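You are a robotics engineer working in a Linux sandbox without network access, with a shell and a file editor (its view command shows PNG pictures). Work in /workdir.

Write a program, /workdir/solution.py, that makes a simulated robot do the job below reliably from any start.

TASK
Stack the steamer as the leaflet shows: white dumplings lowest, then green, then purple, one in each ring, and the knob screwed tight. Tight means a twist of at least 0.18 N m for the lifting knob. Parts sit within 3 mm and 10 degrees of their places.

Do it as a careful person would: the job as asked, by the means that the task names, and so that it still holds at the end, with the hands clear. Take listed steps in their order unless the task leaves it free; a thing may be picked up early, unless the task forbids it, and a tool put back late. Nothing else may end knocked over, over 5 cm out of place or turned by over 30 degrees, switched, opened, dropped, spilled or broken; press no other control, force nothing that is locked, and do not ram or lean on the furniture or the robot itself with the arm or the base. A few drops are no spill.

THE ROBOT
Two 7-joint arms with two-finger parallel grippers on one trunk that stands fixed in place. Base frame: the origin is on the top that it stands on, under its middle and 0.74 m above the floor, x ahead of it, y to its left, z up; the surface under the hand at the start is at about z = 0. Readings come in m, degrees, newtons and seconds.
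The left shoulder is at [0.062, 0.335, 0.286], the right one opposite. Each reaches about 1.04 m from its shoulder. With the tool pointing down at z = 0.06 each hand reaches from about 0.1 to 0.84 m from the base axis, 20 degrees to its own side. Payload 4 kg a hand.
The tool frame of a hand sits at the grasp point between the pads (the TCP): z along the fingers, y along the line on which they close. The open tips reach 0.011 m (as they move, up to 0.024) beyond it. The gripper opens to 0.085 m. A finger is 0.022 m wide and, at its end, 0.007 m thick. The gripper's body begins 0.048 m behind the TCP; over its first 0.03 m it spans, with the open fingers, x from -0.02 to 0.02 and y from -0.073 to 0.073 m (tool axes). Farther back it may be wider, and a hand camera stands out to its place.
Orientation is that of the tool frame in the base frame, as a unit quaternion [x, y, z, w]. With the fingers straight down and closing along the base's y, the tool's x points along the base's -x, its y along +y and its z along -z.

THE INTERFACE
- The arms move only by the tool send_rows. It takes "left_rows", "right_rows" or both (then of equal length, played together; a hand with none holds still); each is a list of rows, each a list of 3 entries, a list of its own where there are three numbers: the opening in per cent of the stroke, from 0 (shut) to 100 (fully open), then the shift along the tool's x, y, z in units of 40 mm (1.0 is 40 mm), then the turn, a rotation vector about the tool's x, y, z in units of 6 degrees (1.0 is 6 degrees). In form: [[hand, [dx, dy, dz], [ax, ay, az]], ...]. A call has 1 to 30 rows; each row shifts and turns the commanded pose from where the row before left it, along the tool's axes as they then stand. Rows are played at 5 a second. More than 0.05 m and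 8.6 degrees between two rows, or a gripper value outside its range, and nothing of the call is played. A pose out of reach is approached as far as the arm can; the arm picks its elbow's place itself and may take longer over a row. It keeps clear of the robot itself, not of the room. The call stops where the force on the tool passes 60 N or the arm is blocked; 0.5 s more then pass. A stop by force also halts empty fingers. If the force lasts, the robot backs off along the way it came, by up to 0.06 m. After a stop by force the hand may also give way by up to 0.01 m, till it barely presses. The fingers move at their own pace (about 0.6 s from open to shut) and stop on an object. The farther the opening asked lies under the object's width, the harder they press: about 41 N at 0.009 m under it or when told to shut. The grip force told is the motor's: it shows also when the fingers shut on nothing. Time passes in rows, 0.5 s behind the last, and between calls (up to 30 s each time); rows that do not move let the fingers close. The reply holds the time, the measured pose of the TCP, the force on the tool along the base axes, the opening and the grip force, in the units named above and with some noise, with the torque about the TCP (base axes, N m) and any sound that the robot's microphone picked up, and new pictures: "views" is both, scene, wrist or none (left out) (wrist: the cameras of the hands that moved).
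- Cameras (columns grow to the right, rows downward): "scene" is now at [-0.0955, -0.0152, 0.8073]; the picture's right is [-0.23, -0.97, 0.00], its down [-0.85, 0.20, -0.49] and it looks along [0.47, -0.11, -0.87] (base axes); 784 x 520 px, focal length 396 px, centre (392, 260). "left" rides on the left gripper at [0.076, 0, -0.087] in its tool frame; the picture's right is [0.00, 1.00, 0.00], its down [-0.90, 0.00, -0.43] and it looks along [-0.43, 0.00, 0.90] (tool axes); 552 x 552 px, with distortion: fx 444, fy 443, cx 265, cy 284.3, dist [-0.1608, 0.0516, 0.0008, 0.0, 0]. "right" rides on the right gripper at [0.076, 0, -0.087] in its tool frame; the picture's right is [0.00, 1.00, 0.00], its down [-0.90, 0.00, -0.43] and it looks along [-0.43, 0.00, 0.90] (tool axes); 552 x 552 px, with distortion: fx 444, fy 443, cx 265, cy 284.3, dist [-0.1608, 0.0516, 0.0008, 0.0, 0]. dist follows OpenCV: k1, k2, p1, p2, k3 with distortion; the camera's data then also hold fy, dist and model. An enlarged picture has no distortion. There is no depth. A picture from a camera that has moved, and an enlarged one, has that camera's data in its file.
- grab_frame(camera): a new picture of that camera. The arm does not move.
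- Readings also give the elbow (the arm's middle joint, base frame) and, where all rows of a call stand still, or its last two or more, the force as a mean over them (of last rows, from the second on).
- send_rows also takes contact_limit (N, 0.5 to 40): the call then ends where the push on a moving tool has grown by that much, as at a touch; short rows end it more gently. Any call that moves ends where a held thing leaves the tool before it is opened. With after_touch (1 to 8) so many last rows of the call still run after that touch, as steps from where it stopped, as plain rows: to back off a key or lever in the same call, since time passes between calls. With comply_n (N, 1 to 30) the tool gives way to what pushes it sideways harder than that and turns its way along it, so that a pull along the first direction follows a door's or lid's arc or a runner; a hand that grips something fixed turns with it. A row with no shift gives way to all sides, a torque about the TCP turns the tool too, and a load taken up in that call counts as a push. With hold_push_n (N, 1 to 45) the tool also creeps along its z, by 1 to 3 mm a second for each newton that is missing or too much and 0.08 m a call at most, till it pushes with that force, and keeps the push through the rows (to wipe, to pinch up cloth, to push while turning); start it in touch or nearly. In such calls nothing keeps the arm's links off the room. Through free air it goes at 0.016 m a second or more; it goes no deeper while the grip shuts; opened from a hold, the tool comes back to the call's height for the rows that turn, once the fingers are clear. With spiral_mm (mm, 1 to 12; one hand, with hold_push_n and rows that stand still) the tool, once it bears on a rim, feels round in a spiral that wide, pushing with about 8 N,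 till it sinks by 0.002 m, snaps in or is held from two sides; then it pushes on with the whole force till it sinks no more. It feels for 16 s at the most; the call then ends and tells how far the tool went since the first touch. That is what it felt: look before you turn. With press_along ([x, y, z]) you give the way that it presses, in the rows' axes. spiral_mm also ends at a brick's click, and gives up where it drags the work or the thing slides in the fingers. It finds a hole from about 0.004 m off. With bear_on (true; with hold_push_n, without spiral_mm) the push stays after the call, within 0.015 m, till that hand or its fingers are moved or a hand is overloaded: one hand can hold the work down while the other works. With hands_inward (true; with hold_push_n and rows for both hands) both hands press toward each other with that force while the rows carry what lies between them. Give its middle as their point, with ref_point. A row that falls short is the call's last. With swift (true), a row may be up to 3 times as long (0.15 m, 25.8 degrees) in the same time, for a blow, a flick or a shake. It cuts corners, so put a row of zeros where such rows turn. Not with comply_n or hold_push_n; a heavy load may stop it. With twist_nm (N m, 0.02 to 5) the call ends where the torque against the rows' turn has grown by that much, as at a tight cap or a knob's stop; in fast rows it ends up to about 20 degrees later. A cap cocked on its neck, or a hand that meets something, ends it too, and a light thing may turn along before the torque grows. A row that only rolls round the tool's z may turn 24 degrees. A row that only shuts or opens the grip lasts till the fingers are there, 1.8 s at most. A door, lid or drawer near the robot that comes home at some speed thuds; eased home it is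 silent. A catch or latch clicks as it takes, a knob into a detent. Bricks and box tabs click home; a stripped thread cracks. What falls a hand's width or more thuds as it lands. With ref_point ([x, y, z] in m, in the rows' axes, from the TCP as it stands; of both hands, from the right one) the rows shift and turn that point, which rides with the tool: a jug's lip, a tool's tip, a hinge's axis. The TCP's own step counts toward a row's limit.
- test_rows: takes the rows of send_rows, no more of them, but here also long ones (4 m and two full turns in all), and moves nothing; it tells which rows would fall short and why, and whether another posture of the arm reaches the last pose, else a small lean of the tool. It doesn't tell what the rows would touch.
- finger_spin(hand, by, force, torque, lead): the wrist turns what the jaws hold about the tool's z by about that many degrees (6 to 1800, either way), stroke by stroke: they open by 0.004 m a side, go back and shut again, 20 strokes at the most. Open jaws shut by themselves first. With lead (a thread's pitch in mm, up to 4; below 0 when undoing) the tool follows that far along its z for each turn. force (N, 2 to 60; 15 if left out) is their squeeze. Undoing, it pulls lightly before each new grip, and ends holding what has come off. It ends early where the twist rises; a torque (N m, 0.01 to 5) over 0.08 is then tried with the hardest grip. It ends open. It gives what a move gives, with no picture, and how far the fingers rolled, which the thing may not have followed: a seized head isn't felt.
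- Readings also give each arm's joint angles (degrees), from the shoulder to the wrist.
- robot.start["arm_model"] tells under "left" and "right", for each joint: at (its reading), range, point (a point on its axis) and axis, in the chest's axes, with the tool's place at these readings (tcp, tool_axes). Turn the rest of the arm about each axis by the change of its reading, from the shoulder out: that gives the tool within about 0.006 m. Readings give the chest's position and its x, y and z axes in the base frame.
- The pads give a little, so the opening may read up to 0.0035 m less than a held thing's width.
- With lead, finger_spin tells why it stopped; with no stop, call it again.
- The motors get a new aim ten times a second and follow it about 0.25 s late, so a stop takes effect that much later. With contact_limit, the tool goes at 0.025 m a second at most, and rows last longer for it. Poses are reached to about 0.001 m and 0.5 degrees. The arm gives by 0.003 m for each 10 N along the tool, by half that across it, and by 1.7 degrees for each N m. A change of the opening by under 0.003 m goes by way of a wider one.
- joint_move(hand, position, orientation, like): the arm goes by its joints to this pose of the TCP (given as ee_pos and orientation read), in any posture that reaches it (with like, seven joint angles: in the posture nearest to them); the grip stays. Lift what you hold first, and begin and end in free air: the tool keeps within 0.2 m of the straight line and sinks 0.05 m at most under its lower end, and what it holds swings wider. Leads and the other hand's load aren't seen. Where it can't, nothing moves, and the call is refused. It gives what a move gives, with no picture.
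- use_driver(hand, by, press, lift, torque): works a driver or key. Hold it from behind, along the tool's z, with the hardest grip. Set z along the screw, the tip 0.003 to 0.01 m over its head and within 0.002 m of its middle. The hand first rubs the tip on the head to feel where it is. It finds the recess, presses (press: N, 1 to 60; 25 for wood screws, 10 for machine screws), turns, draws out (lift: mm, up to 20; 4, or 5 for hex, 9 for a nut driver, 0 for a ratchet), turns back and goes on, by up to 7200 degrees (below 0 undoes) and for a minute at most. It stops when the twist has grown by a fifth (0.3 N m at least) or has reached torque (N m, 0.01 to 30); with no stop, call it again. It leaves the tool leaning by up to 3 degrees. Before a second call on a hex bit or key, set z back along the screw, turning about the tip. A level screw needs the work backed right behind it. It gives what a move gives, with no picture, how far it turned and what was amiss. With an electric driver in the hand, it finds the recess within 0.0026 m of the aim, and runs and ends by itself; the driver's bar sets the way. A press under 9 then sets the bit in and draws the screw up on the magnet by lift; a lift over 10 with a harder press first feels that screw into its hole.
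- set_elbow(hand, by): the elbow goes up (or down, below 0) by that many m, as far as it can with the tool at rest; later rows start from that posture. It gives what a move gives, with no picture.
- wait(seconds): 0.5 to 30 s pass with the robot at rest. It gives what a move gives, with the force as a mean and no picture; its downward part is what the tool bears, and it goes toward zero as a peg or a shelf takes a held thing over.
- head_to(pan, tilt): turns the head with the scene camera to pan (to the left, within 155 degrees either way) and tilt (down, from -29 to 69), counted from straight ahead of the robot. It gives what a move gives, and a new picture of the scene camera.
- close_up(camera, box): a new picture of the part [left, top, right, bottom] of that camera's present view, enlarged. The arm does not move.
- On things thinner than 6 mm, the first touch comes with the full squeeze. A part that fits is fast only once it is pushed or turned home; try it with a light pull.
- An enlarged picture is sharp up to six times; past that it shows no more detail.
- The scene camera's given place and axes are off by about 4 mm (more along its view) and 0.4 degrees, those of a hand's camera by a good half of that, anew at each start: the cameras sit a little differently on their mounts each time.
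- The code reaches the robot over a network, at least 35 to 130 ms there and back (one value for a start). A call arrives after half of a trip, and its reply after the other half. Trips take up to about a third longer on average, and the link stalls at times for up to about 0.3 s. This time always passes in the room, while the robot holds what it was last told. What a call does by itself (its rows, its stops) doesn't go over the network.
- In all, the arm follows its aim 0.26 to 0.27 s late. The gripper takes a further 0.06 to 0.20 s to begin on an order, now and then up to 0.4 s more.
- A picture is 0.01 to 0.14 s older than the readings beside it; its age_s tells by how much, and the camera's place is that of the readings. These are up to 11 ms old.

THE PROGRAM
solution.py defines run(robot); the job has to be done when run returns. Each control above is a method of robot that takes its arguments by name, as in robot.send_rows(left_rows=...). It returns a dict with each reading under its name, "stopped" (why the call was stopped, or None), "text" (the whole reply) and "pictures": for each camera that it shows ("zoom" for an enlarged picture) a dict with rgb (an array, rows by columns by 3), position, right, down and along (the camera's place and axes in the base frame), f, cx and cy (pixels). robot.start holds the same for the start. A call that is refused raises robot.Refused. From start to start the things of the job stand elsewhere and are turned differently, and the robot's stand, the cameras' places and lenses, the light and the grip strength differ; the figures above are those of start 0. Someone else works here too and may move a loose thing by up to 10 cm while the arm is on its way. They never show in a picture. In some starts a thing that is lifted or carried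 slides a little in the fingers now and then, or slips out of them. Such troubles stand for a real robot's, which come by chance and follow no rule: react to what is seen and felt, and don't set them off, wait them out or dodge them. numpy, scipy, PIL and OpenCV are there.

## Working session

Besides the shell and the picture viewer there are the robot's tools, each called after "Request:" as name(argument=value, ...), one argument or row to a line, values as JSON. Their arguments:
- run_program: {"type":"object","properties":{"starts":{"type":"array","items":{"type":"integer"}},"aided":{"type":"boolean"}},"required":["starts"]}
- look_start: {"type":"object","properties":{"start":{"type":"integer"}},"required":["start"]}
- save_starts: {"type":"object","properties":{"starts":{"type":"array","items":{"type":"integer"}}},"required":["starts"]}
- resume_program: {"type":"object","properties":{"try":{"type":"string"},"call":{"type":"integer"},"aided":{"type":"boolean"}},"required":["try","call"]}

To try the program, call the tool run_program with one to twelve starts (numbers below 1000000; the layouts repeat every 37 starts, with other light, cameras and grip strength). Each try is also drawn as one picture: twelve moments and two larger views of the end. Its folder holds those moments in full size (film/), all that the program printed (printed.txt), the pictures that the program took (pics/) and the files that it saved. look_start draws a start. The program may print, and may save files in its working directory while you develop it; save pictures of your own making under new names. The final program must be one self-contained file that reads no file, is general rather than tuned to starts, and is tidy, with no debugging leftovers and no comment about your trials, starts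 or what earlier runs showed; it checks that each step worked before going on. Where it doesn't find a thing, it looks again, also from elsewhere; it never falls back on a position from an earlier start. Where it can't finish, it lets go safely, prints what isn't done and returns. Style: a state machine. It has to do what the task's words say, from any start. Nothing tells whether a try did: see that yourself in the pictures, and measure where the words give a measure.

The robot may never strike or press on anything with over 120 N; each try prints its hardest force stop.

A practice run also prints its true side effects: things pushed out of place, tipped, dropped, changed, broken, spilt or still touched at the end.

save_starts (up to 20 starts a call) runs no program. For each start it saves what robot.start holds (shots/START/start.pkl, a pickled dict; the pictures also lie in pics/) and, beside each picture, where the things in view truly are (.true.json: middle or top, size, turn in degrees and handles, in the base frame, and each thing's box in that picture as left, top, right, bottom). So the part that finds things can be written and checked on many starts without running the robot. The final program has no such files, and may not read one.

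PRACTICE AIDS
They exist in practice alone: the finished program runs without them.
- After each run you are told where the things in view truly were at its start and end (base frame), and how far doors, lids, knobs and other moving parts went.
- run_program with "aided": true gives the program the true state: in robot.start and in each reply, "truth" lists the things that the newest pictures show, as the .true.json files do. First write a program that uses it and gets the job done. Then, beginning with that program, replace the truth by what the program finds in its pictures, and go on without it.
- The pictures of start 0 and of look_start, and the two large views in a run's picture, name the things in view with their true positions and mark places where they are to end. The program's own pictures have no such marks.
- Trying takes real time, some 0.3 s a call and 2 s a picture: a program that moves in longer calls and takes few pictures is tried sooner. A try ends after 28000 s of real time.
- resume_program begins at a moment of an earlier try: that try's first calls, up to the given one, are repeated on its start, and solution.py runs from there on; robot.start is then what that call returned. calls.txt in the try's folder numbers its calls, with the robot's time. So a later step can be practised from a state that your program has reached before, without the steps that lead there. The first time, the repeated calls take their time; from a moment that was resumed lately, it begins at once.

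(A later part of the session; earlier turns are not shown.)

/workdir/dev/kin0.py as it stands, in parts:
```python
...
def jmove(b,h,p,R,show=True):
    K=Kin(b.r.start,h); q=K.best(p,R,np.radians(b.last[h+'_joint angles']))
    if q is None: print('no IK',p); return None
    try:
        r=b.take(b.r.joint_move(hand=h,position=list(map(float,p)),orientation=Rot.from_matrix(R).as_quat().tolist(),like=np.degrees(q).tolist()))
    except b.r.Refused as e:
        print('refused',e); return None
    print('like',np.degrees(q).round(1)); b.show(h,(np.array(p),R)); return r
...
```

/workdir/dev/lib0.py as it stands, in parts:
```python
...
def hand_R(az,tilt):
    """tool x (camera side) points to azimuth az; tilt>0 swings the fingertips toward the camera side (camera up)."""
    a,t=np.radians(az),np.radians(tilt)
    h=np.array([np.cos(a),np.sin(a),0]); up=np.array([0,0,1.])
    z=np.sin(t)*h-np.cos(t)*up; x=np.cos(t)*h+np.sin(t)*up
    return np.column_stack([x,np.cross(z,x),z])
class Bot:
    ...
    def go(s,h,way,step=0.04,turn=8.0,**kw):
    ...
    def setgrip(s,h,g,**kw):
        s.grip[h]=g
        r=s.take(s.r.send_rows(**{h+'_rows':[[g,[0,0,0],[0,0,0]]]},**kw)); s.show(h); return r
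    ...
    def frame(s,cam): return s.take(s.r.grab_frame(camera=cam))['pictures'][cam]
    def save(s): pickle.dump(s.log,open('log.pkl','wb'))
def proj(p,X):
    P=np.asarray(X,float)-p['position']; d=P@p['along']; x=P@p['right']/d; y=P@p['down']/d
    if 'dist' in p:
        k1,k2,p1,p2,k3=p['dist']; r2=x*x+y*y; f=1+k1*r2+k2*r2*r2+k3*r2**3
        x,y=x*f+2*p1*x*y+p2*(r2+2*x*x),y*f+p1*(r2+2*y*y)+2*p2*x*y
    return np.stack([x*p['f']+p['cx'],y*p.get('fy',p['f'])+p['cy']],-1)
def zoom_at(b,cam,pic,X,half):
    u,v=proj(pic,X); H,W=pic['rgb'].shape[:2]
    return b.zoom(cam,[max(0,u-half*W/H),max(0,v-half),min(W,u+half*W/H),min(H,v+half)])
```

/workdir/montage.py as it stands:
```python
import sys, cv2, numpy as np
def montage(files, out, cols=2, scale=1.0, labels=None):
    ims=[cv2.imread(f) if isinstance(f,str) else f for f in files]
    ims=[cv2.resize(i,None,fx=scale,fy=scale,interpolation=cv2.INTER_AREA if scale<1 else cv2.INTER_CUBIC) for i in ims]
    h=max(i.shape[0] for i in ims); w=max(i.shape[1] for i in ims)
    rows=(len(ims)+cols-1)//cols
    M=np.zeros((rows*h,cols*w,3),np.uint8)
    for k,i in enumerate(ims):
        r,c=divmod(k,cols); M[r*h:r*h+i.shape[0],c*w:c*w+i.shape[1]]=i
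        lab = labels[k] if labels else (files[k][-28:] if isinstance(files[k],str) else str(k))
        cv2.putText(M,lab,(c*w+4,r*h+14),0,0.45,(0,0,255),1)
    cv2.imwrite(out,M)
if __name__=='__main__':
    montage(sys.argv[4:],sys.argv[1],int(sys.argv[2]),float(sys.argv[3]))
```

View /workdir/tmp/m1.png

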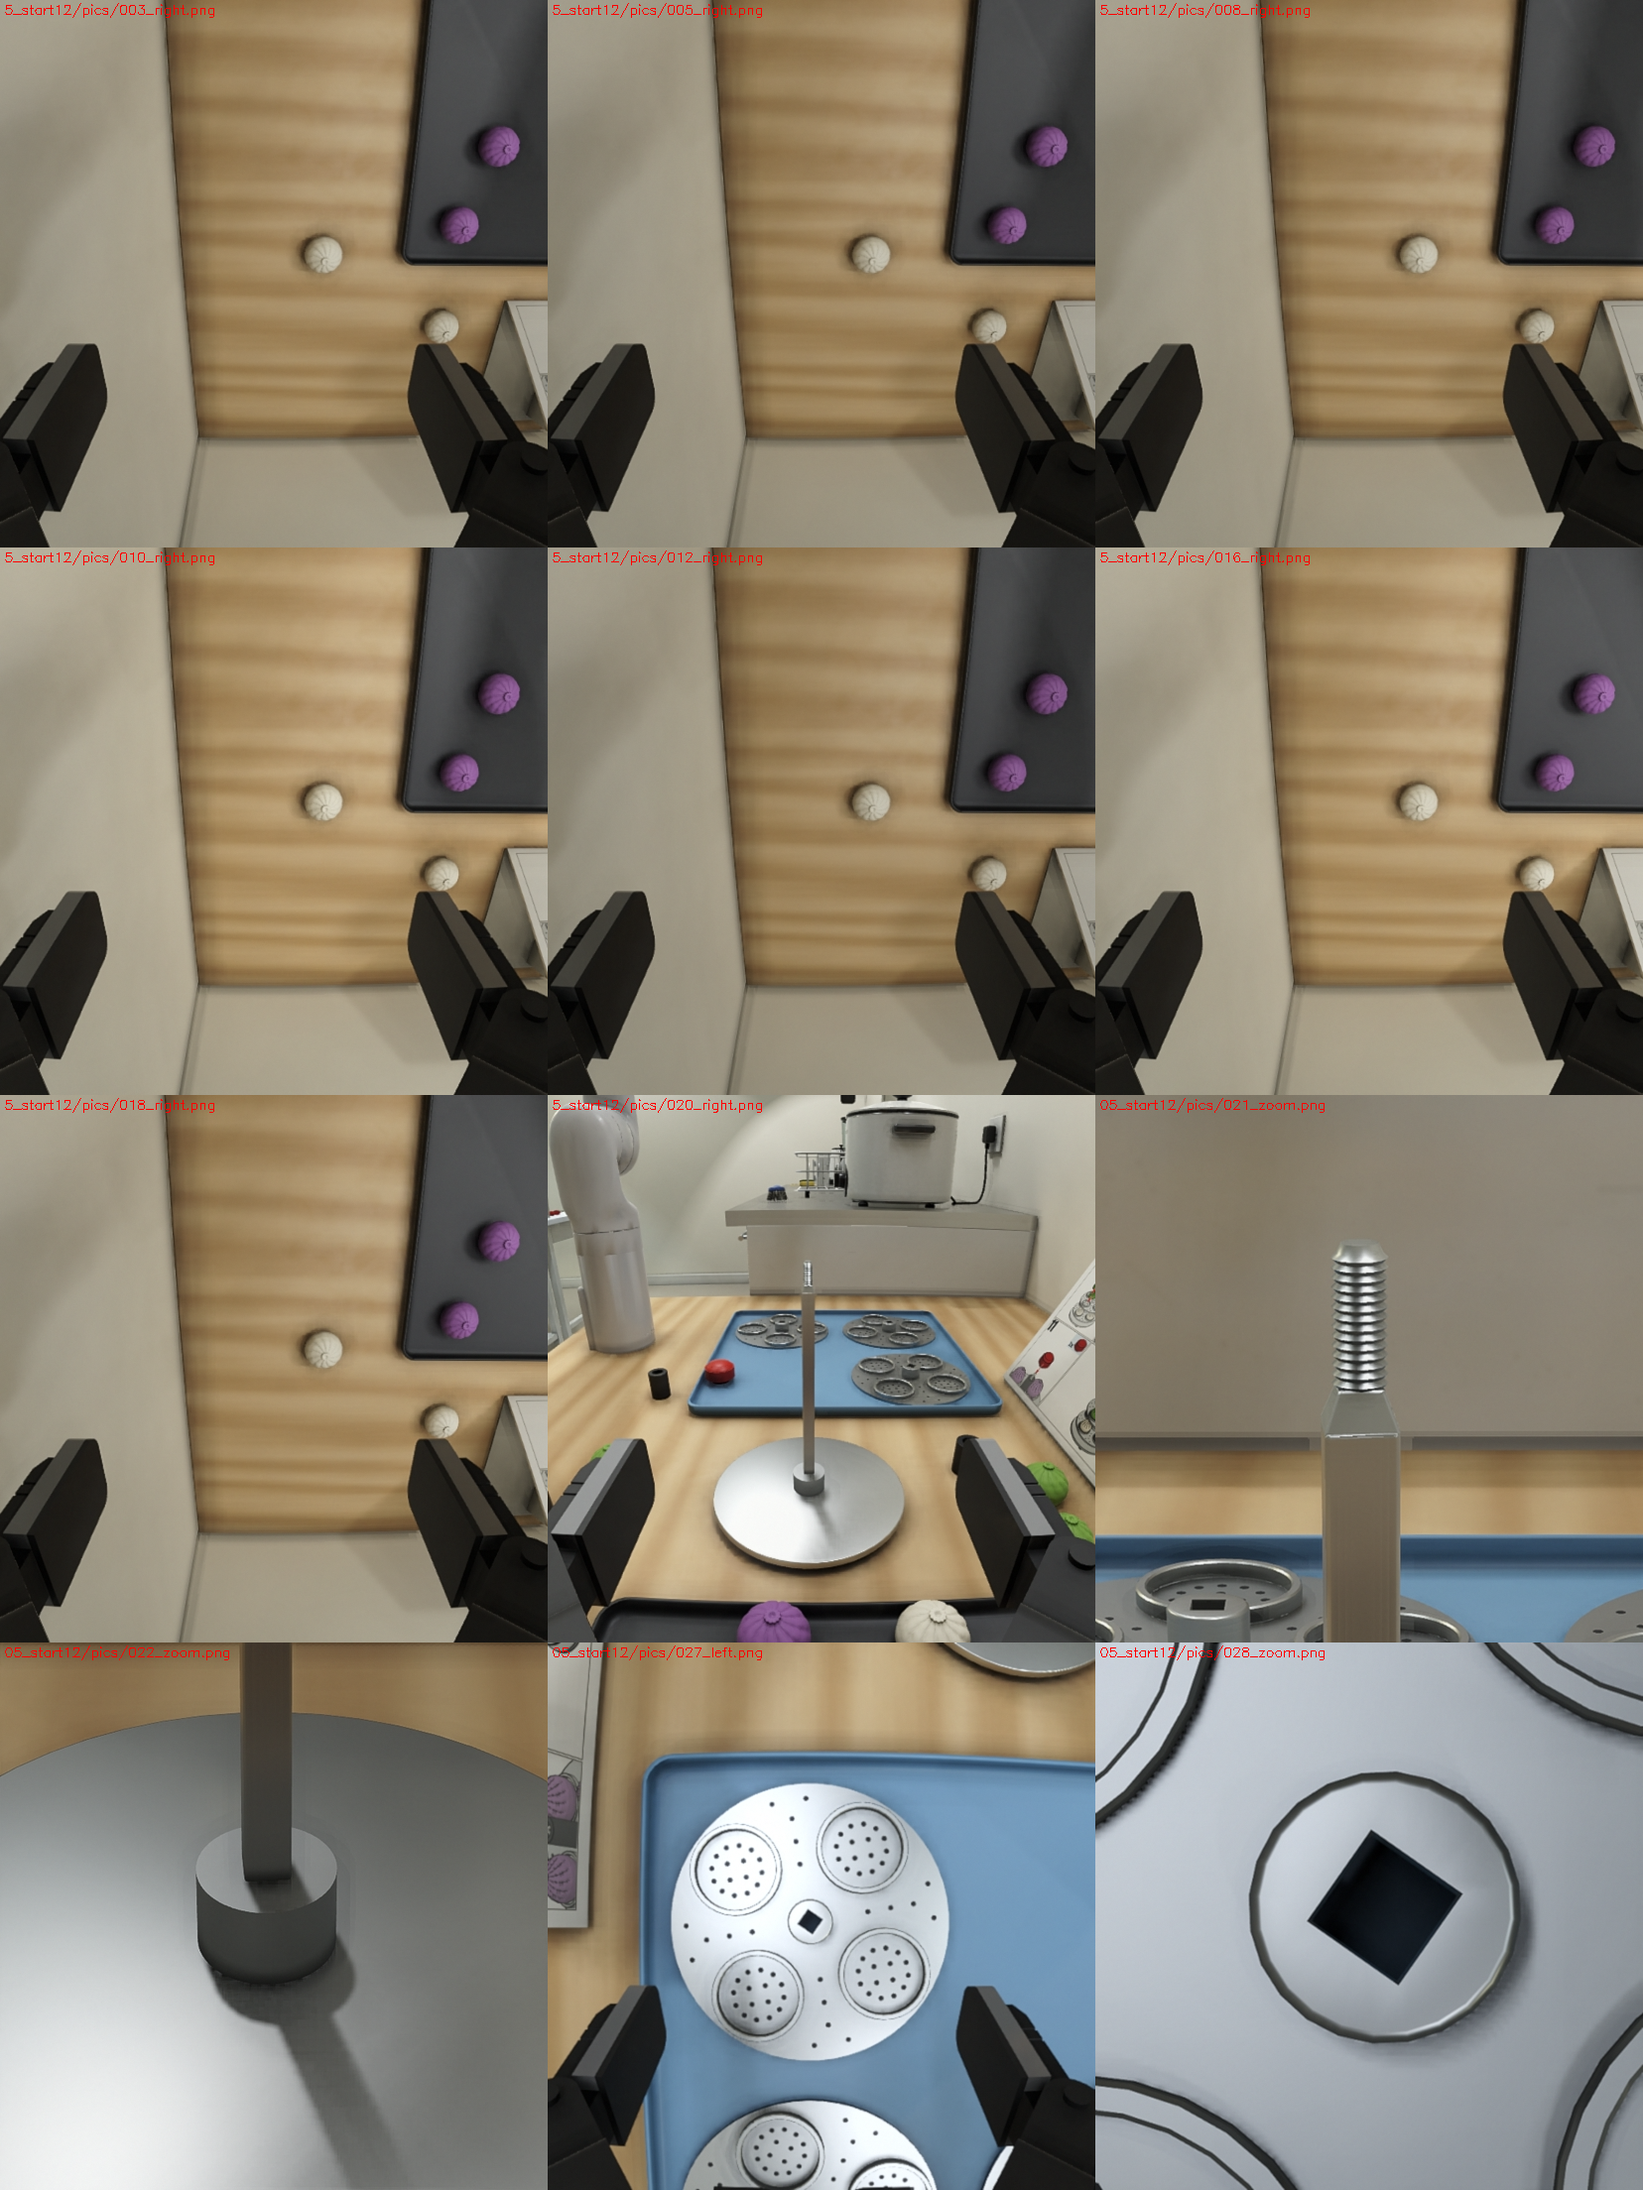

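View /workdir/tmp/m2.png

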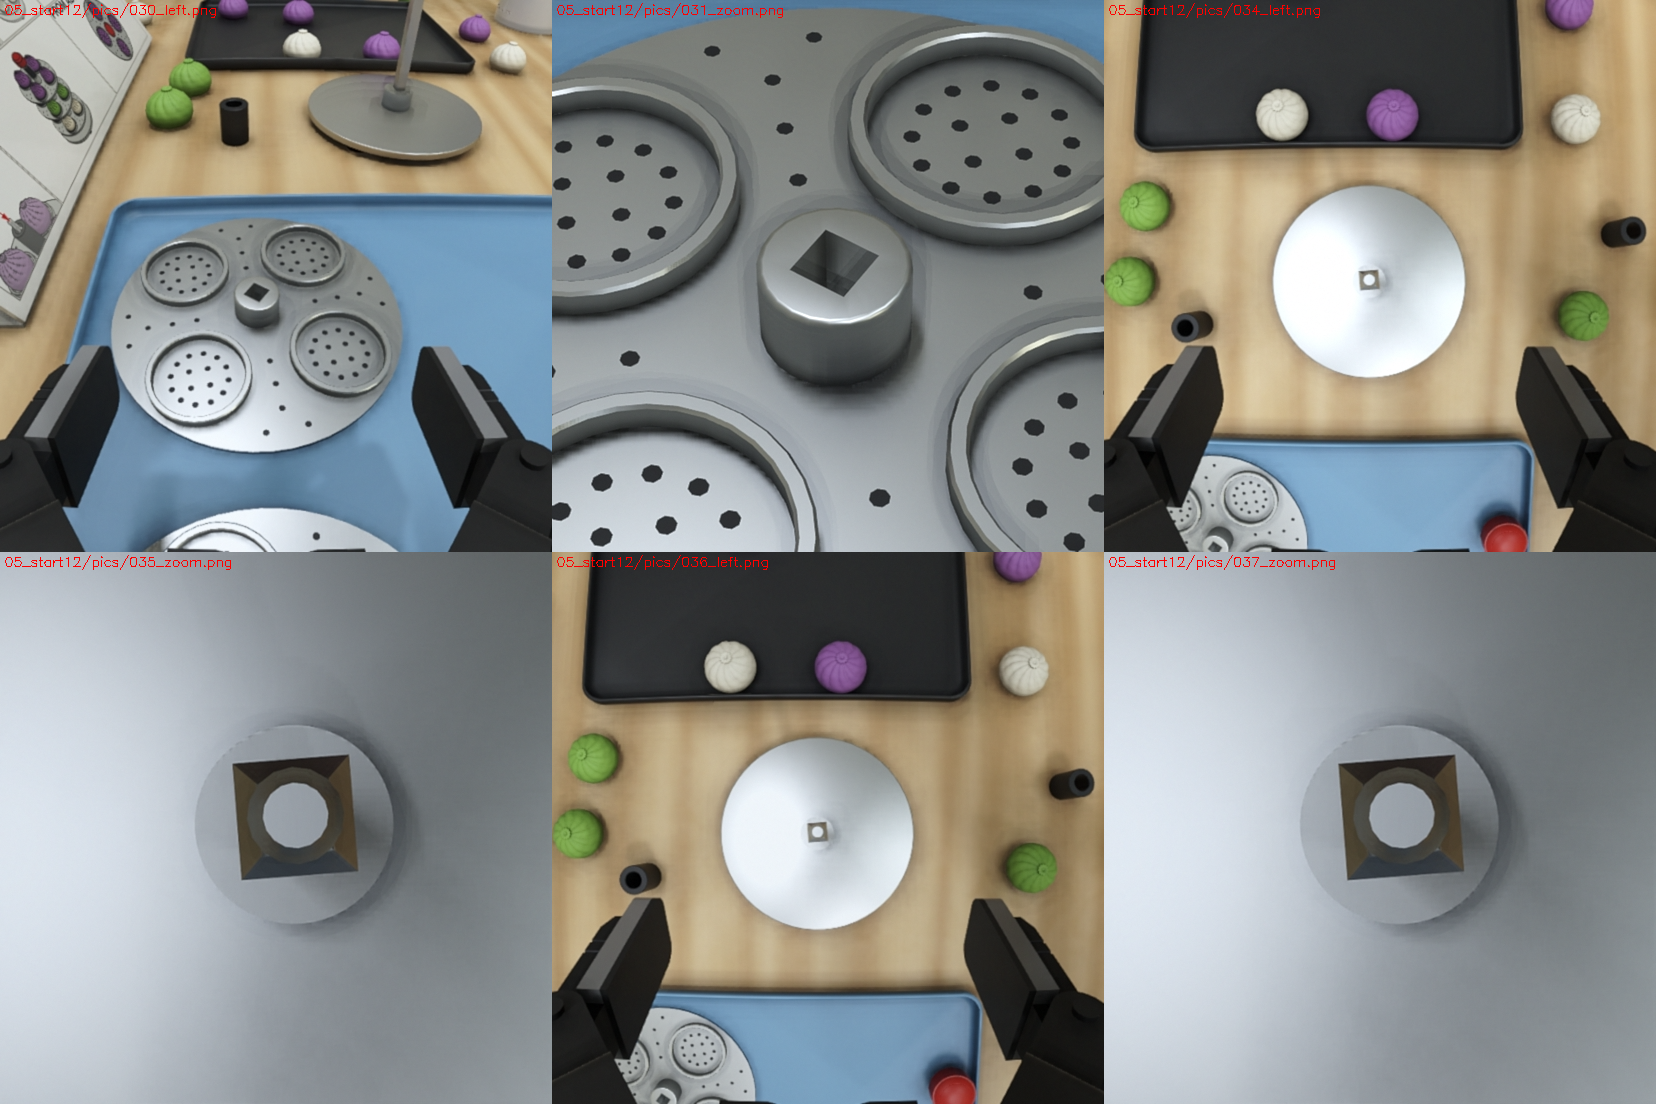

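```bash
cd /workdir; cat > dev/util.py <<'E'
import json,glob,os
def load(path):
    p=json.load(open(path[:-4]+'.json'))
    p={k:(np.array(v,float) if isinstance(v,list) else v) for k,v in p.items()}
    p['rgb']=cv2.imread(path)[...,::-1].copy(); return p
def ray(p,uv):
    uv=np.atleast_2d(np.array(uv,float))
    K=np.array([[p['f'],0,p['cx']],[0,p.get('fy',p['f']),p['cy']],[0,0,1]])
    n=cv2.undistortPointsIter(uv[:,None],K,np.array(p.get('dist',np.zeros(5))),None,None,(3,30,1e-9))[:,0]
    return n[:,:1]*p['right']+n[:,1:]*p['down']+p['along']
def hit(p,uv,n,d):
    r=ray(p,uv); n=np.array(n,float); return p['position']+r*((d-p['position']@n)/(r@n))[:,None]
E
python3 - <<'E'
exec(open('dev/lib0.py').read()); exec(open('dev/util.py').read())
from scipy.optimize import least_squares
D='runs/005_start12/pics/'
p=load(D+'021_zoom.png'); print(p['f'],p['cx'],p['cy'])
print('rod',hit(p,[[265,150],[240,165],[293,165],[266,300],[229,343],[307,343],[266,343]],[0,1,0],-0.016))
print('rod front',hit(p,[[266,298],[238,343],[305,343]],[0,1,0],-0.020))
p=load(D+'022_zoom.png')
print('collar',hit(p,[[197,228],[340,228],[200,300],[338,300]],[0,1,0],-0.016), hit(p,[[268,272],[268,343]],[0,1,0],-0.027))
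p=load(D+'020_right.png')
print('disc front',hit(p,[[263,472],[263,477]],[0,1,0],-0.09))
print('counter',hit(p,[[180,117],[180,131],[495,122],[203,133],[203,200]],[0,1,0],0.62), hit(p,[[203,202],[480,205]],[0,0,1],0))
print('cooker',hit(p,[[302,20],[415,22],[360,5],[360,110]],[0,1,0],0.85))
p=load(D+'028_zoom.png')
c=hit(p,[[278,189],[370,253],[306,345],[214,280]],[0,0,1],0.021); print(c.mean(0),np.linalg.norm(c-np.roll(c,1,0),axis=1), hit(p,[[155,267],[428,267]],[0,0,1],0.0205))
p=load(D+'035_zoom.png')
c=hit(p,[[233,212],[349,203],[358,318],[242,328]],[0,0,1],0.165); print(c.mean(0),np.linalg.norm(c-np.roll(c,1,0),axis=1), hit(p,[[263,263],[329,263]],[0,0,1],0.186))
p=load(D+'031_zoom.png')
# plate dots
p=load(D+'027_left.png')
g=cv2.cvtColor(p['rgb'],cv2.COLOR_RGB2GRAY)
bh=cv2.morphologyEx(g,cv2.MORPH_BLACKHAT,np.ones((9,9),np.uint8))
n,lab,st,cen=cv2.connectedComponentsWithStats((bh>70).astype('u1'))
pts=[]
for i in range(1,n):
    if 8<st[i,4]<40 and abs(st[i,2]-st[i,3])<3 and st[i,2]<8:
        m=cv2.dilate((lab==i).astype('u1'),np.ones((3,3)))>0; yy,xx=np.nonzero(m); w=bh[m].astype(float)
        pts.append([(xx*w).sum()/w.sum(),(yy*w).sum()/w.sum()])
X=hit(p,pts,[0,0,1],0.006)[:,:2]; X=X[np.linalg.norm(X-[0.466,0.196],axis=1)<0.075]; print(len(X)); c=X.mean(0); print(c)
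Z=((X-c)@[1,1j])*np.exp(1j*np.radians(35))*1000
for k in range(4):
    W=Z*np.exp(-1j*k*np.pi/2); R=W[np.abs(W-46)<20]; cc=R.mean(); print('ring',k,np.round(cc,2),[(round(abs(r-cc),1),round(np.degrees(np.angle((r-cc)*np.exp(1j*k*np.pi/2))))) for r in sorted(R,key=lambda r:(round(abs(r-cc)/5),np.angle((r-cc)*np.exp(1j*k*np.pi/2))))])
O=[z for z in Z if min(abs(z-46*1j**k) for k in range(4))>20]
print([(round(abs(z),1),round(np.degrees(np.angle(z)),1)) for z in sorted(O,key=np.angle)])
print('plate edge',hit(p,[[125,281],[404,281],[265,142],[265,421]],[0,0,1],0.006))
print('ring',hit(p,[[144,229],[150,229],[230,229],[236,229]],[0,0,1],0.010))
# leaflet
p=load('runs/004_start12/pics/011_scene.png')
uv=np.array([[372,303],[517,313],[533,209],[379,193]])
def f(x):
    c=np.array([x[0],x[1],0.002]); e=np.array([-np.sin(x[2]),np.cos(x[2]),0]); u=np.array([np.cos(x[2])*np.sin(x[3]),np.sin(x[2])*np.sin(x[3]),np.cos(x[3])])
    return (proj(p,np.array([c+e*x[4]/2,c-e*x[4]/2,c-e*x[4]/2+u*x[5],c+e*x[4]/2+u*x[5]]))-uv).ravel()
r=least_squares(f,[0.58,0,0,0.3,0.4,0.3]); print(r.x,np.degrees(r.x[3]),r.fun)
E
```

```text
2583.3 281.7 839.8
rod [[ 0.3425 -0.016   0.1885]
 [ 0.34   -0.016   0.187 ]
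 [ 0.3454 -0.016   0.187 ]
 [ 0.3426 -0.016   0.1729]
 [ 0.3386 -0.016   0.1683]
 [ 0.3469 -0.016   0.1683]
 [ 0.3426 -0.016   0.1683]]
rod front [[ 0.3426 -0.02    0.1741]
 [ 0.3397 -0.02    0.1694]
 [ 0.3467 -0.02    0.1694]]
collar [[ 0.3307 -0.016   0.0292]
 [ 0.355  -0.016   0.0292]
 [ 0.3309 -0.016   0.0138]
 [ 0.3548 -0.016   0.0138]] [[ 0.3428 -0.027   0.0288]
 [ 0.3428 -0.027   0.0138]]
disc front [[ 0.3431 -0.09    0.0121]
 [ 0.3431 -0.09    0.0073]]
counter [[0.1754 0.62   0.1707]
 [0.1737 0.62   0.1434]
 [0.8102 0.62   0.1718]
 [0.2195 0.62   0.1386]
 [0.2125 0.62   0.001 ]] [[0.2141 0.6075 0.    ]
 [0.8008 0.6052 0.    ]]
cooker [[0.4277 0.85   0.3738]
 [0.6935 0.85   0.3777]
 [0.561  0.85   0.4096]
 [0.5751 0.85   0.1702]]
[0.4648 0.1952 0.021 ] [0.0088 0.0088 0.0088 0.0089] [[0.4756 0.1952 0.0205]
 [0.454  0.1953 0.0205]]
[ 0.3427 -0.0168  0.165 ] [0.008  0.008  0.0079 0.008 ] [[ 0.3447 -0.0168  0.186 ]
 [ 0.3407 -0.0168  0.186 ]]
87
[0.4651 0.195 ]
ring 0 (45.87-0.12j) [(np.float64(6.0), -90), (np.float64(6.0), 0), (np.float64(6.0), 90), (np.float64(6.0), 180), (np.float64(13.0), -150), (np.float64(13.0), -120), (np.float64(12.9), -90), (np.float64(12.9), -60), (np.float64(13.0), -30), (np.float64(12.9), 0), (np.float64(13.0), 30), (np.float64(13.0), 60), (np.float64(13.0), 90), (np.float64(13.0), 120), (np.float64(12.9), 150), (np.float64(13.0), 180)]
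ring 1 (45.88-0.02j) [(np.float64(6.0), -90), (np.float64(6.0), 0), (np.float64(6.0), 90), (np.float64(6.0), 180), (np.float64(13.0), -180), (np.float64(13.0), -150), (np.float64(13.0), -120), (np.float64(13.0), -90), (np.float64(12.9), -60), (np.float64(13.0), -30), (np.float64(13.0), 0), (np.float64(13.0), 30), (np.float64(13.0), 60), (np.float64(13.0), 90), (np.float64(13.0), 120), (np.float64(13.0), 150)]
ring 2 (45.95-0.03j) [(np.float64(6.0), -90), (np.float64(6.0), 0), (np.float64(6.0), 90), (np.float64(6.0), 180), (np.float64(12.9), -180), (np.float64(13.0), -150), (np.float64(13.0), -120), (np.float64(13.0), -90), (np.float64(13.0), -60), (np.float64(12.9), -30), (np.float64(13.0), 0), (np.float64(13.0), 30), (np.float64(13.0), 60), (np.float64(12.9), 90), (np.float64(13.0), 120), (np.float64(13.0), 150)]
ring 3 (45.94-0.11j) [(np.float64(6.0), -90), (np.float64(6.0), 0), (np.float64(6.0), 90), (np.float64(6.0), 180), (np.float64(13.0), -180), (np.float64(12.9), -150), (np.float64(13.0), -120), (np.float64(12.9), -90), (np.float64(13.0), -60), (np.float64(12.9), -30), (np.float64(13.0), 0), (np.float64(12.9), 30), (np.float64(13.0), 60), (np.float64(13.0), 90), (np.float64(13.0), 120), (np.float64(12.9), 150)]
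[(np.float64(64.0), np.float64(-143.1)), (np.float64(54.0), np.float64(-135.1)), (np.float64(41.9), np.float64(-135.1)), (np.float64(30.0), np.float64(-135.1)), (np.float64(63.9), np.float64(-127.0)), (np.float64(63.9), np.float64(-53.1)), (np.float64(5.0), np.float64(-49.6)), (np.float64(29.9), np.float64(-45.2)), (np.float64(41.9), np.float64(-45.2)), (np.float64(53.9), np.float64(-45.2)), (np.float64(63.8), np.float64(-37.1)), (np.float64(63.8), np.float64(36.8)), (np.float64(4.9), np.float64(42.1)), (np.float64(53.9), np.float64(44.9)), (np.float64(29.9), np.float64(44.9)), (np.float64(41.9), np.float64(45.0)), (np.float64(63.8), np.float64(53.0)), (np.float64(63.9), np.float64(127.0)), (np.float64(5.1), np.float64(133.6)), (np.float64(41.9), np.float64(135.0)), (np.float64(53.9), np.float64(135.0)), (np.float64(29.9), np.float64(135.0)), (np.float64(63.9), np.float64(143.0))]
plate edge [[0.5363 0.1949 0.006 ]
 [0.3932 0.1949 0.006 ]
 [0.4645 0.1234 0.006 ]
 [0.4646 0.2669 0.006 ]]
ring [[0.5254 0.1687 0.01  ]
 [0.5223 0.1687 0.01  ]
 [0.482  0.169  0.01  ]
 [0.479  0.169  0.01  ]]
[ 0.5654 -0.0256  0.0515  0.5811  0.4228  0.3111] 33.292668677491456 [ 0.4303 -2.1113 -0.1015  2.0646  0.0804 -2.444  -0.3888  2.5121]
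```

```bash
cd /workdir; cat > dev/e3.py <<'E'
def run(robot):
    b=Bot(robot)
    P=np.array([0.40,0.13,0.25])
    b.go('left',[(P,hand_R(180,0))])
    jmove(b,'right',[0.40,-0.2,0.2],hand_R(90,90))
    b.go('right',[([0.40,-0.2,0.3],hand_R(90,100))]); p=b.frame('right')
    zoom_at(b,'right',p,P+[-0.02,0,0.09],160)
    b.setgrip('left',26)
    zoom_at(b,'right',p,P+[-0.02,0,0.09],160)
    b.go('left',[(P,hand_R(270,0))])
    zoom_at(b,'right',p,P+[0,0,0.09],160)
    b.setgrip('left',55); zoom_at(b,'right',p,P+[0,0,0.09],160)
    b.setgrip('left',100); zoom_at(b,'right',p,P+[0,0,0.09],160)
    b.go('left',[([0.36,0.25,0.3],hand_R(300,0)),([0.36,0.25,0.3],hand_R(390,0)),([0.36,0.25,0.3],hand_R(390,-55))]); b.frame('left')
    b.go('left',[([0.25,0.2,0.45],hand_R(410,-75))]); b.frame('left')
    b.go('left',[([0.36,0.25,0.3],hand_R(390,-20)),([0.30,0.12,0.2],hand_R(385,-40)),([0.28,0.10,0.06],hand_R(400,-42))]); p=b.frame('left')
    zoom_at(b,'left',p,[0.175,0.011,0.015],60)
    zoom_at(b,'left',p,[0.143,-0.055,0.015],50)
    b.save()
E
cat dev/lib0.py dev/kin0.py dev/e3.py > solution.py
```

```text
(no output)
```

Request:
run_program(
  starts=[12],
)

```text
start 12: the program ran to its end; ended at 32 s after 21 calls; force stops 0; side effects: none; picture: runs/006_start12/film.png
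truly, at the start (base frame, m): steamer stand middle [0.344, -0.016, 0.093], turned -85.0 degrees; steaming plate middle [0.466, 0.362, 0.013], turned -70.0 degrees; white dumpling middle [0.178, -0.147, 0.015], turned -92.0 degrees; white dumpling middle [0.411, -0.145, 0.019], turned -120.0 degrees; white dumpling middle [0.522, -0.445, 0.015], turned -126.0 degrees; white dumpling middle [0.612, -0.299, 0.015], turned 94.0 degrees; spacer sleeve middle [0.479, 0.018, 0.016], turned -175.0 degrees; steaming plate middle [0.466, 0.196, 0.013], turned -35.0 degrees; green dumpling middle [0.175, 0.011, 0.015], turned 162.0 degrees; green dumpling middle [0.522, -0.076, 0.015], turned 38.0 degrees; green dumpling middle [0.218, -0.4, 0.015], turned 139.0 degrees; green dumpling middle [0.534, -0.016, 0.015], turned -92.0 degrees; spacer sleeve middle [0.143, -0.055, 0.016], turned -155.0 degrees; steaming plate middle [0.3, 0.362, 0.013], turned -90.0 degrees; purple dumpling middle [0.486, -0.303, 0.019], turned 21.0 degrees; purple dumpling middle [0.326, -0.144, 0.019], turned 29.0 degrees
truly, at the end (base frame, m): steamer stand middle [0.344, -0.016, 0.093], turned -85.0 degrees; steaming plate middle [0.466, 0.362, 0.013], turned -70.0 degrees; white dumpling middle [0.178, -0.147, 0.015], turned -92.0 degrees; white dumpling middle [0.411, -0.145, 0.019], turned -120.0 degrees; white dumpling middle [0.522, -0.445, 0.015], turned -126.0 degrees; white dumpling middle [0.612, -0.299, 0.015], turned 94.0 degrees; spacer sleeve middle [0.479, 0.018, 0.016], turned -175.0 degrees; steaming plate middle [0.466, 0.196, 0.013], turned -35.0 degrees; green dumpling middle [0.175, 0.011, 0.015], turned 162.0 degrees; green dumpling middle [0.522, -0.076, 0.015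], turned 38.0 degrees; green dumpling middle [0.218, -0.4, 0.015], turned 139.0 degrees; green dumpling middle [0.534, -0.016, 0.015], turned -92.0 degrees; spacer sleeve middle [0.143, -0.055, 0.016], turned -155.0 degrees; steaming plate middle [0.3, 0.362, 0.013], turned -90.0 degrees; purple dumpling middle [0.486, -0.303, 0.019], turned 21.0 degrees; purple dumpling middle [0.326, -0.144, 0.019], turned 29.0 degrees
.4013 0.1297 0.2494] err [ 1.3 -0.3 -0.6] [-0.1146 -0.1146  0.1146] q [19.1, 15.9, -14.3, 99.5, 4.3, 64.9, 145.3] F [1.0, 0.5, 0.3] M [-0.02, 0.0, 0.01] op 0.0852 0.1 stop None
     ["left joints allow a turn about the tool's z of: [30.0, -360.0]"]
like [-26.1  57.3   2.6 117.2 117.2 -94.5  -4. ]
2 11.9 right [ 0.3996 -0.2002  0.1995] err [-0.4 -0.2 -0.5] [-0.0573  0.172  -0.2866] q [-27.8, 57.3, 0.4, 117.4, 117.6, -92.7, -4.8] F [-0.1, 0.1, 1.2] M [-0.02, 0.0, 0.0] op 0.0852 0.1 stop None
3 13.1 right [ 0.4005 -0.1993  0.2997] err [ 0.5  0.7 -0.3] [-0.2442 -0.03    0.3426] q [-30.5, 50.4, -4.7, 118.5, 116.0, -101.7, -11.8] F [-0.5, -0.1, -1.1] M [0.0, 0.02, -0.04] op 0.0852 0.0 stop None
     ["right joints allow a turn about the tool's z of: [170.0, -250.0]"]
6 14.7 left [0.4015 0.1292 0.2491]  q [19.1, 16.1, -14.3, 99.3, 4.3, 65.1, 145.3] F [0.4, -0.1, 0.3] M [0.02, -0.04, -0.01] op 0.0221 0.0 stop None
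     ["left joints allow a turn about the tool's z of: [30.0, -360.0]"]
8 17.8 left [0.399  0.1305 0.2512] err [-1.   0.5  1.2] [ 0.1621 -0.      0.    ] q [32.2, 14.8, 2.4, 99.9, -0.5, 65.3, 60.3] F [-0.1, 0.7, 0.0] M [0.0, -0.02, 0.03] op 0.0221 0.1 stop None
     ["left joints allow a turn about the tool's z of: [120.0, -300.0]"]
10 18.9 left [0.399  0.1306 0.2512]  q [32.2, 14.8, 2.3, 100.0, -0.5, 65.3, 60.4] F [-0.2, 0.0, 0.8] M [-0.01, 0.0, -0.02] op 0.0471 0.3 stop None
     ["left joints allow a turn about the tool's z of: [120.0, -300.0]"]
12 20.2 left [0.3989 0.1306 0.2511]  q [32.2, 14.8, 2.3, 100.0, -0.5, 65.3, 60.4] F [-0.3, 0.0, 0.7] M [0.02, -0.02, 0.01] op 0.085 0.1 stop None
     ["left joints allow a turn about the tool's z of: [120.0, -300.0]"]
14 25.5 left [0.3606 0.2501 0.3001] err [0.6 0.1 0.1] [-0.1213 -0.0457  0.1124] q [4.3, 36.0, 16.3, 83.3, -25.4, 115.4, -15.7] F [0.0, -0.3, 0.5] M [0.01, 0.0, -0.01] op 0.085 0.1 stop None
     ["left joints allow a turn about the tool's z of: [290.0, -160.0]"]
16 27.2 left [0.2492 0.2004 0.4499] err [-0.8  0.4 -0.1] [ 0.0125 -0.0652  0.127 ] q [-35.4, 19.2, -27.1, 102.6, -40.9, 117.5, -44.2] F [0.4, -0.8, -0.1] M [-0.01, 0.01, -0.01] op 0.085 0.0 stop None
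     ["left joints allow a turn about the tool's z of: [350.0, -130.0]"]
18 31.3 left [0.2779 0.0999 0.0595] err [-2.1 -0.1 -0.5] [-0.1024  0.6156 -0.2184] q [-7.0, 49.7, -30.5, 116.7, -18.2, 43.8, -42.8] F [0.2, 0.5, -0.6] M [-0.01, -0.01, 0.01] op 0.085 0.1 stop None
     ["left joints allow a turn about the tool's z of: [310.0, -170.0]"]
```

```bash
cd /workdir; d=$(ls -d runs/* | tail -1); python3 montage.py tmp/m1.png 3 1 $(ls $d/pics/*.png | tail -n +5 | head -12)
```

```text
(no output)
```

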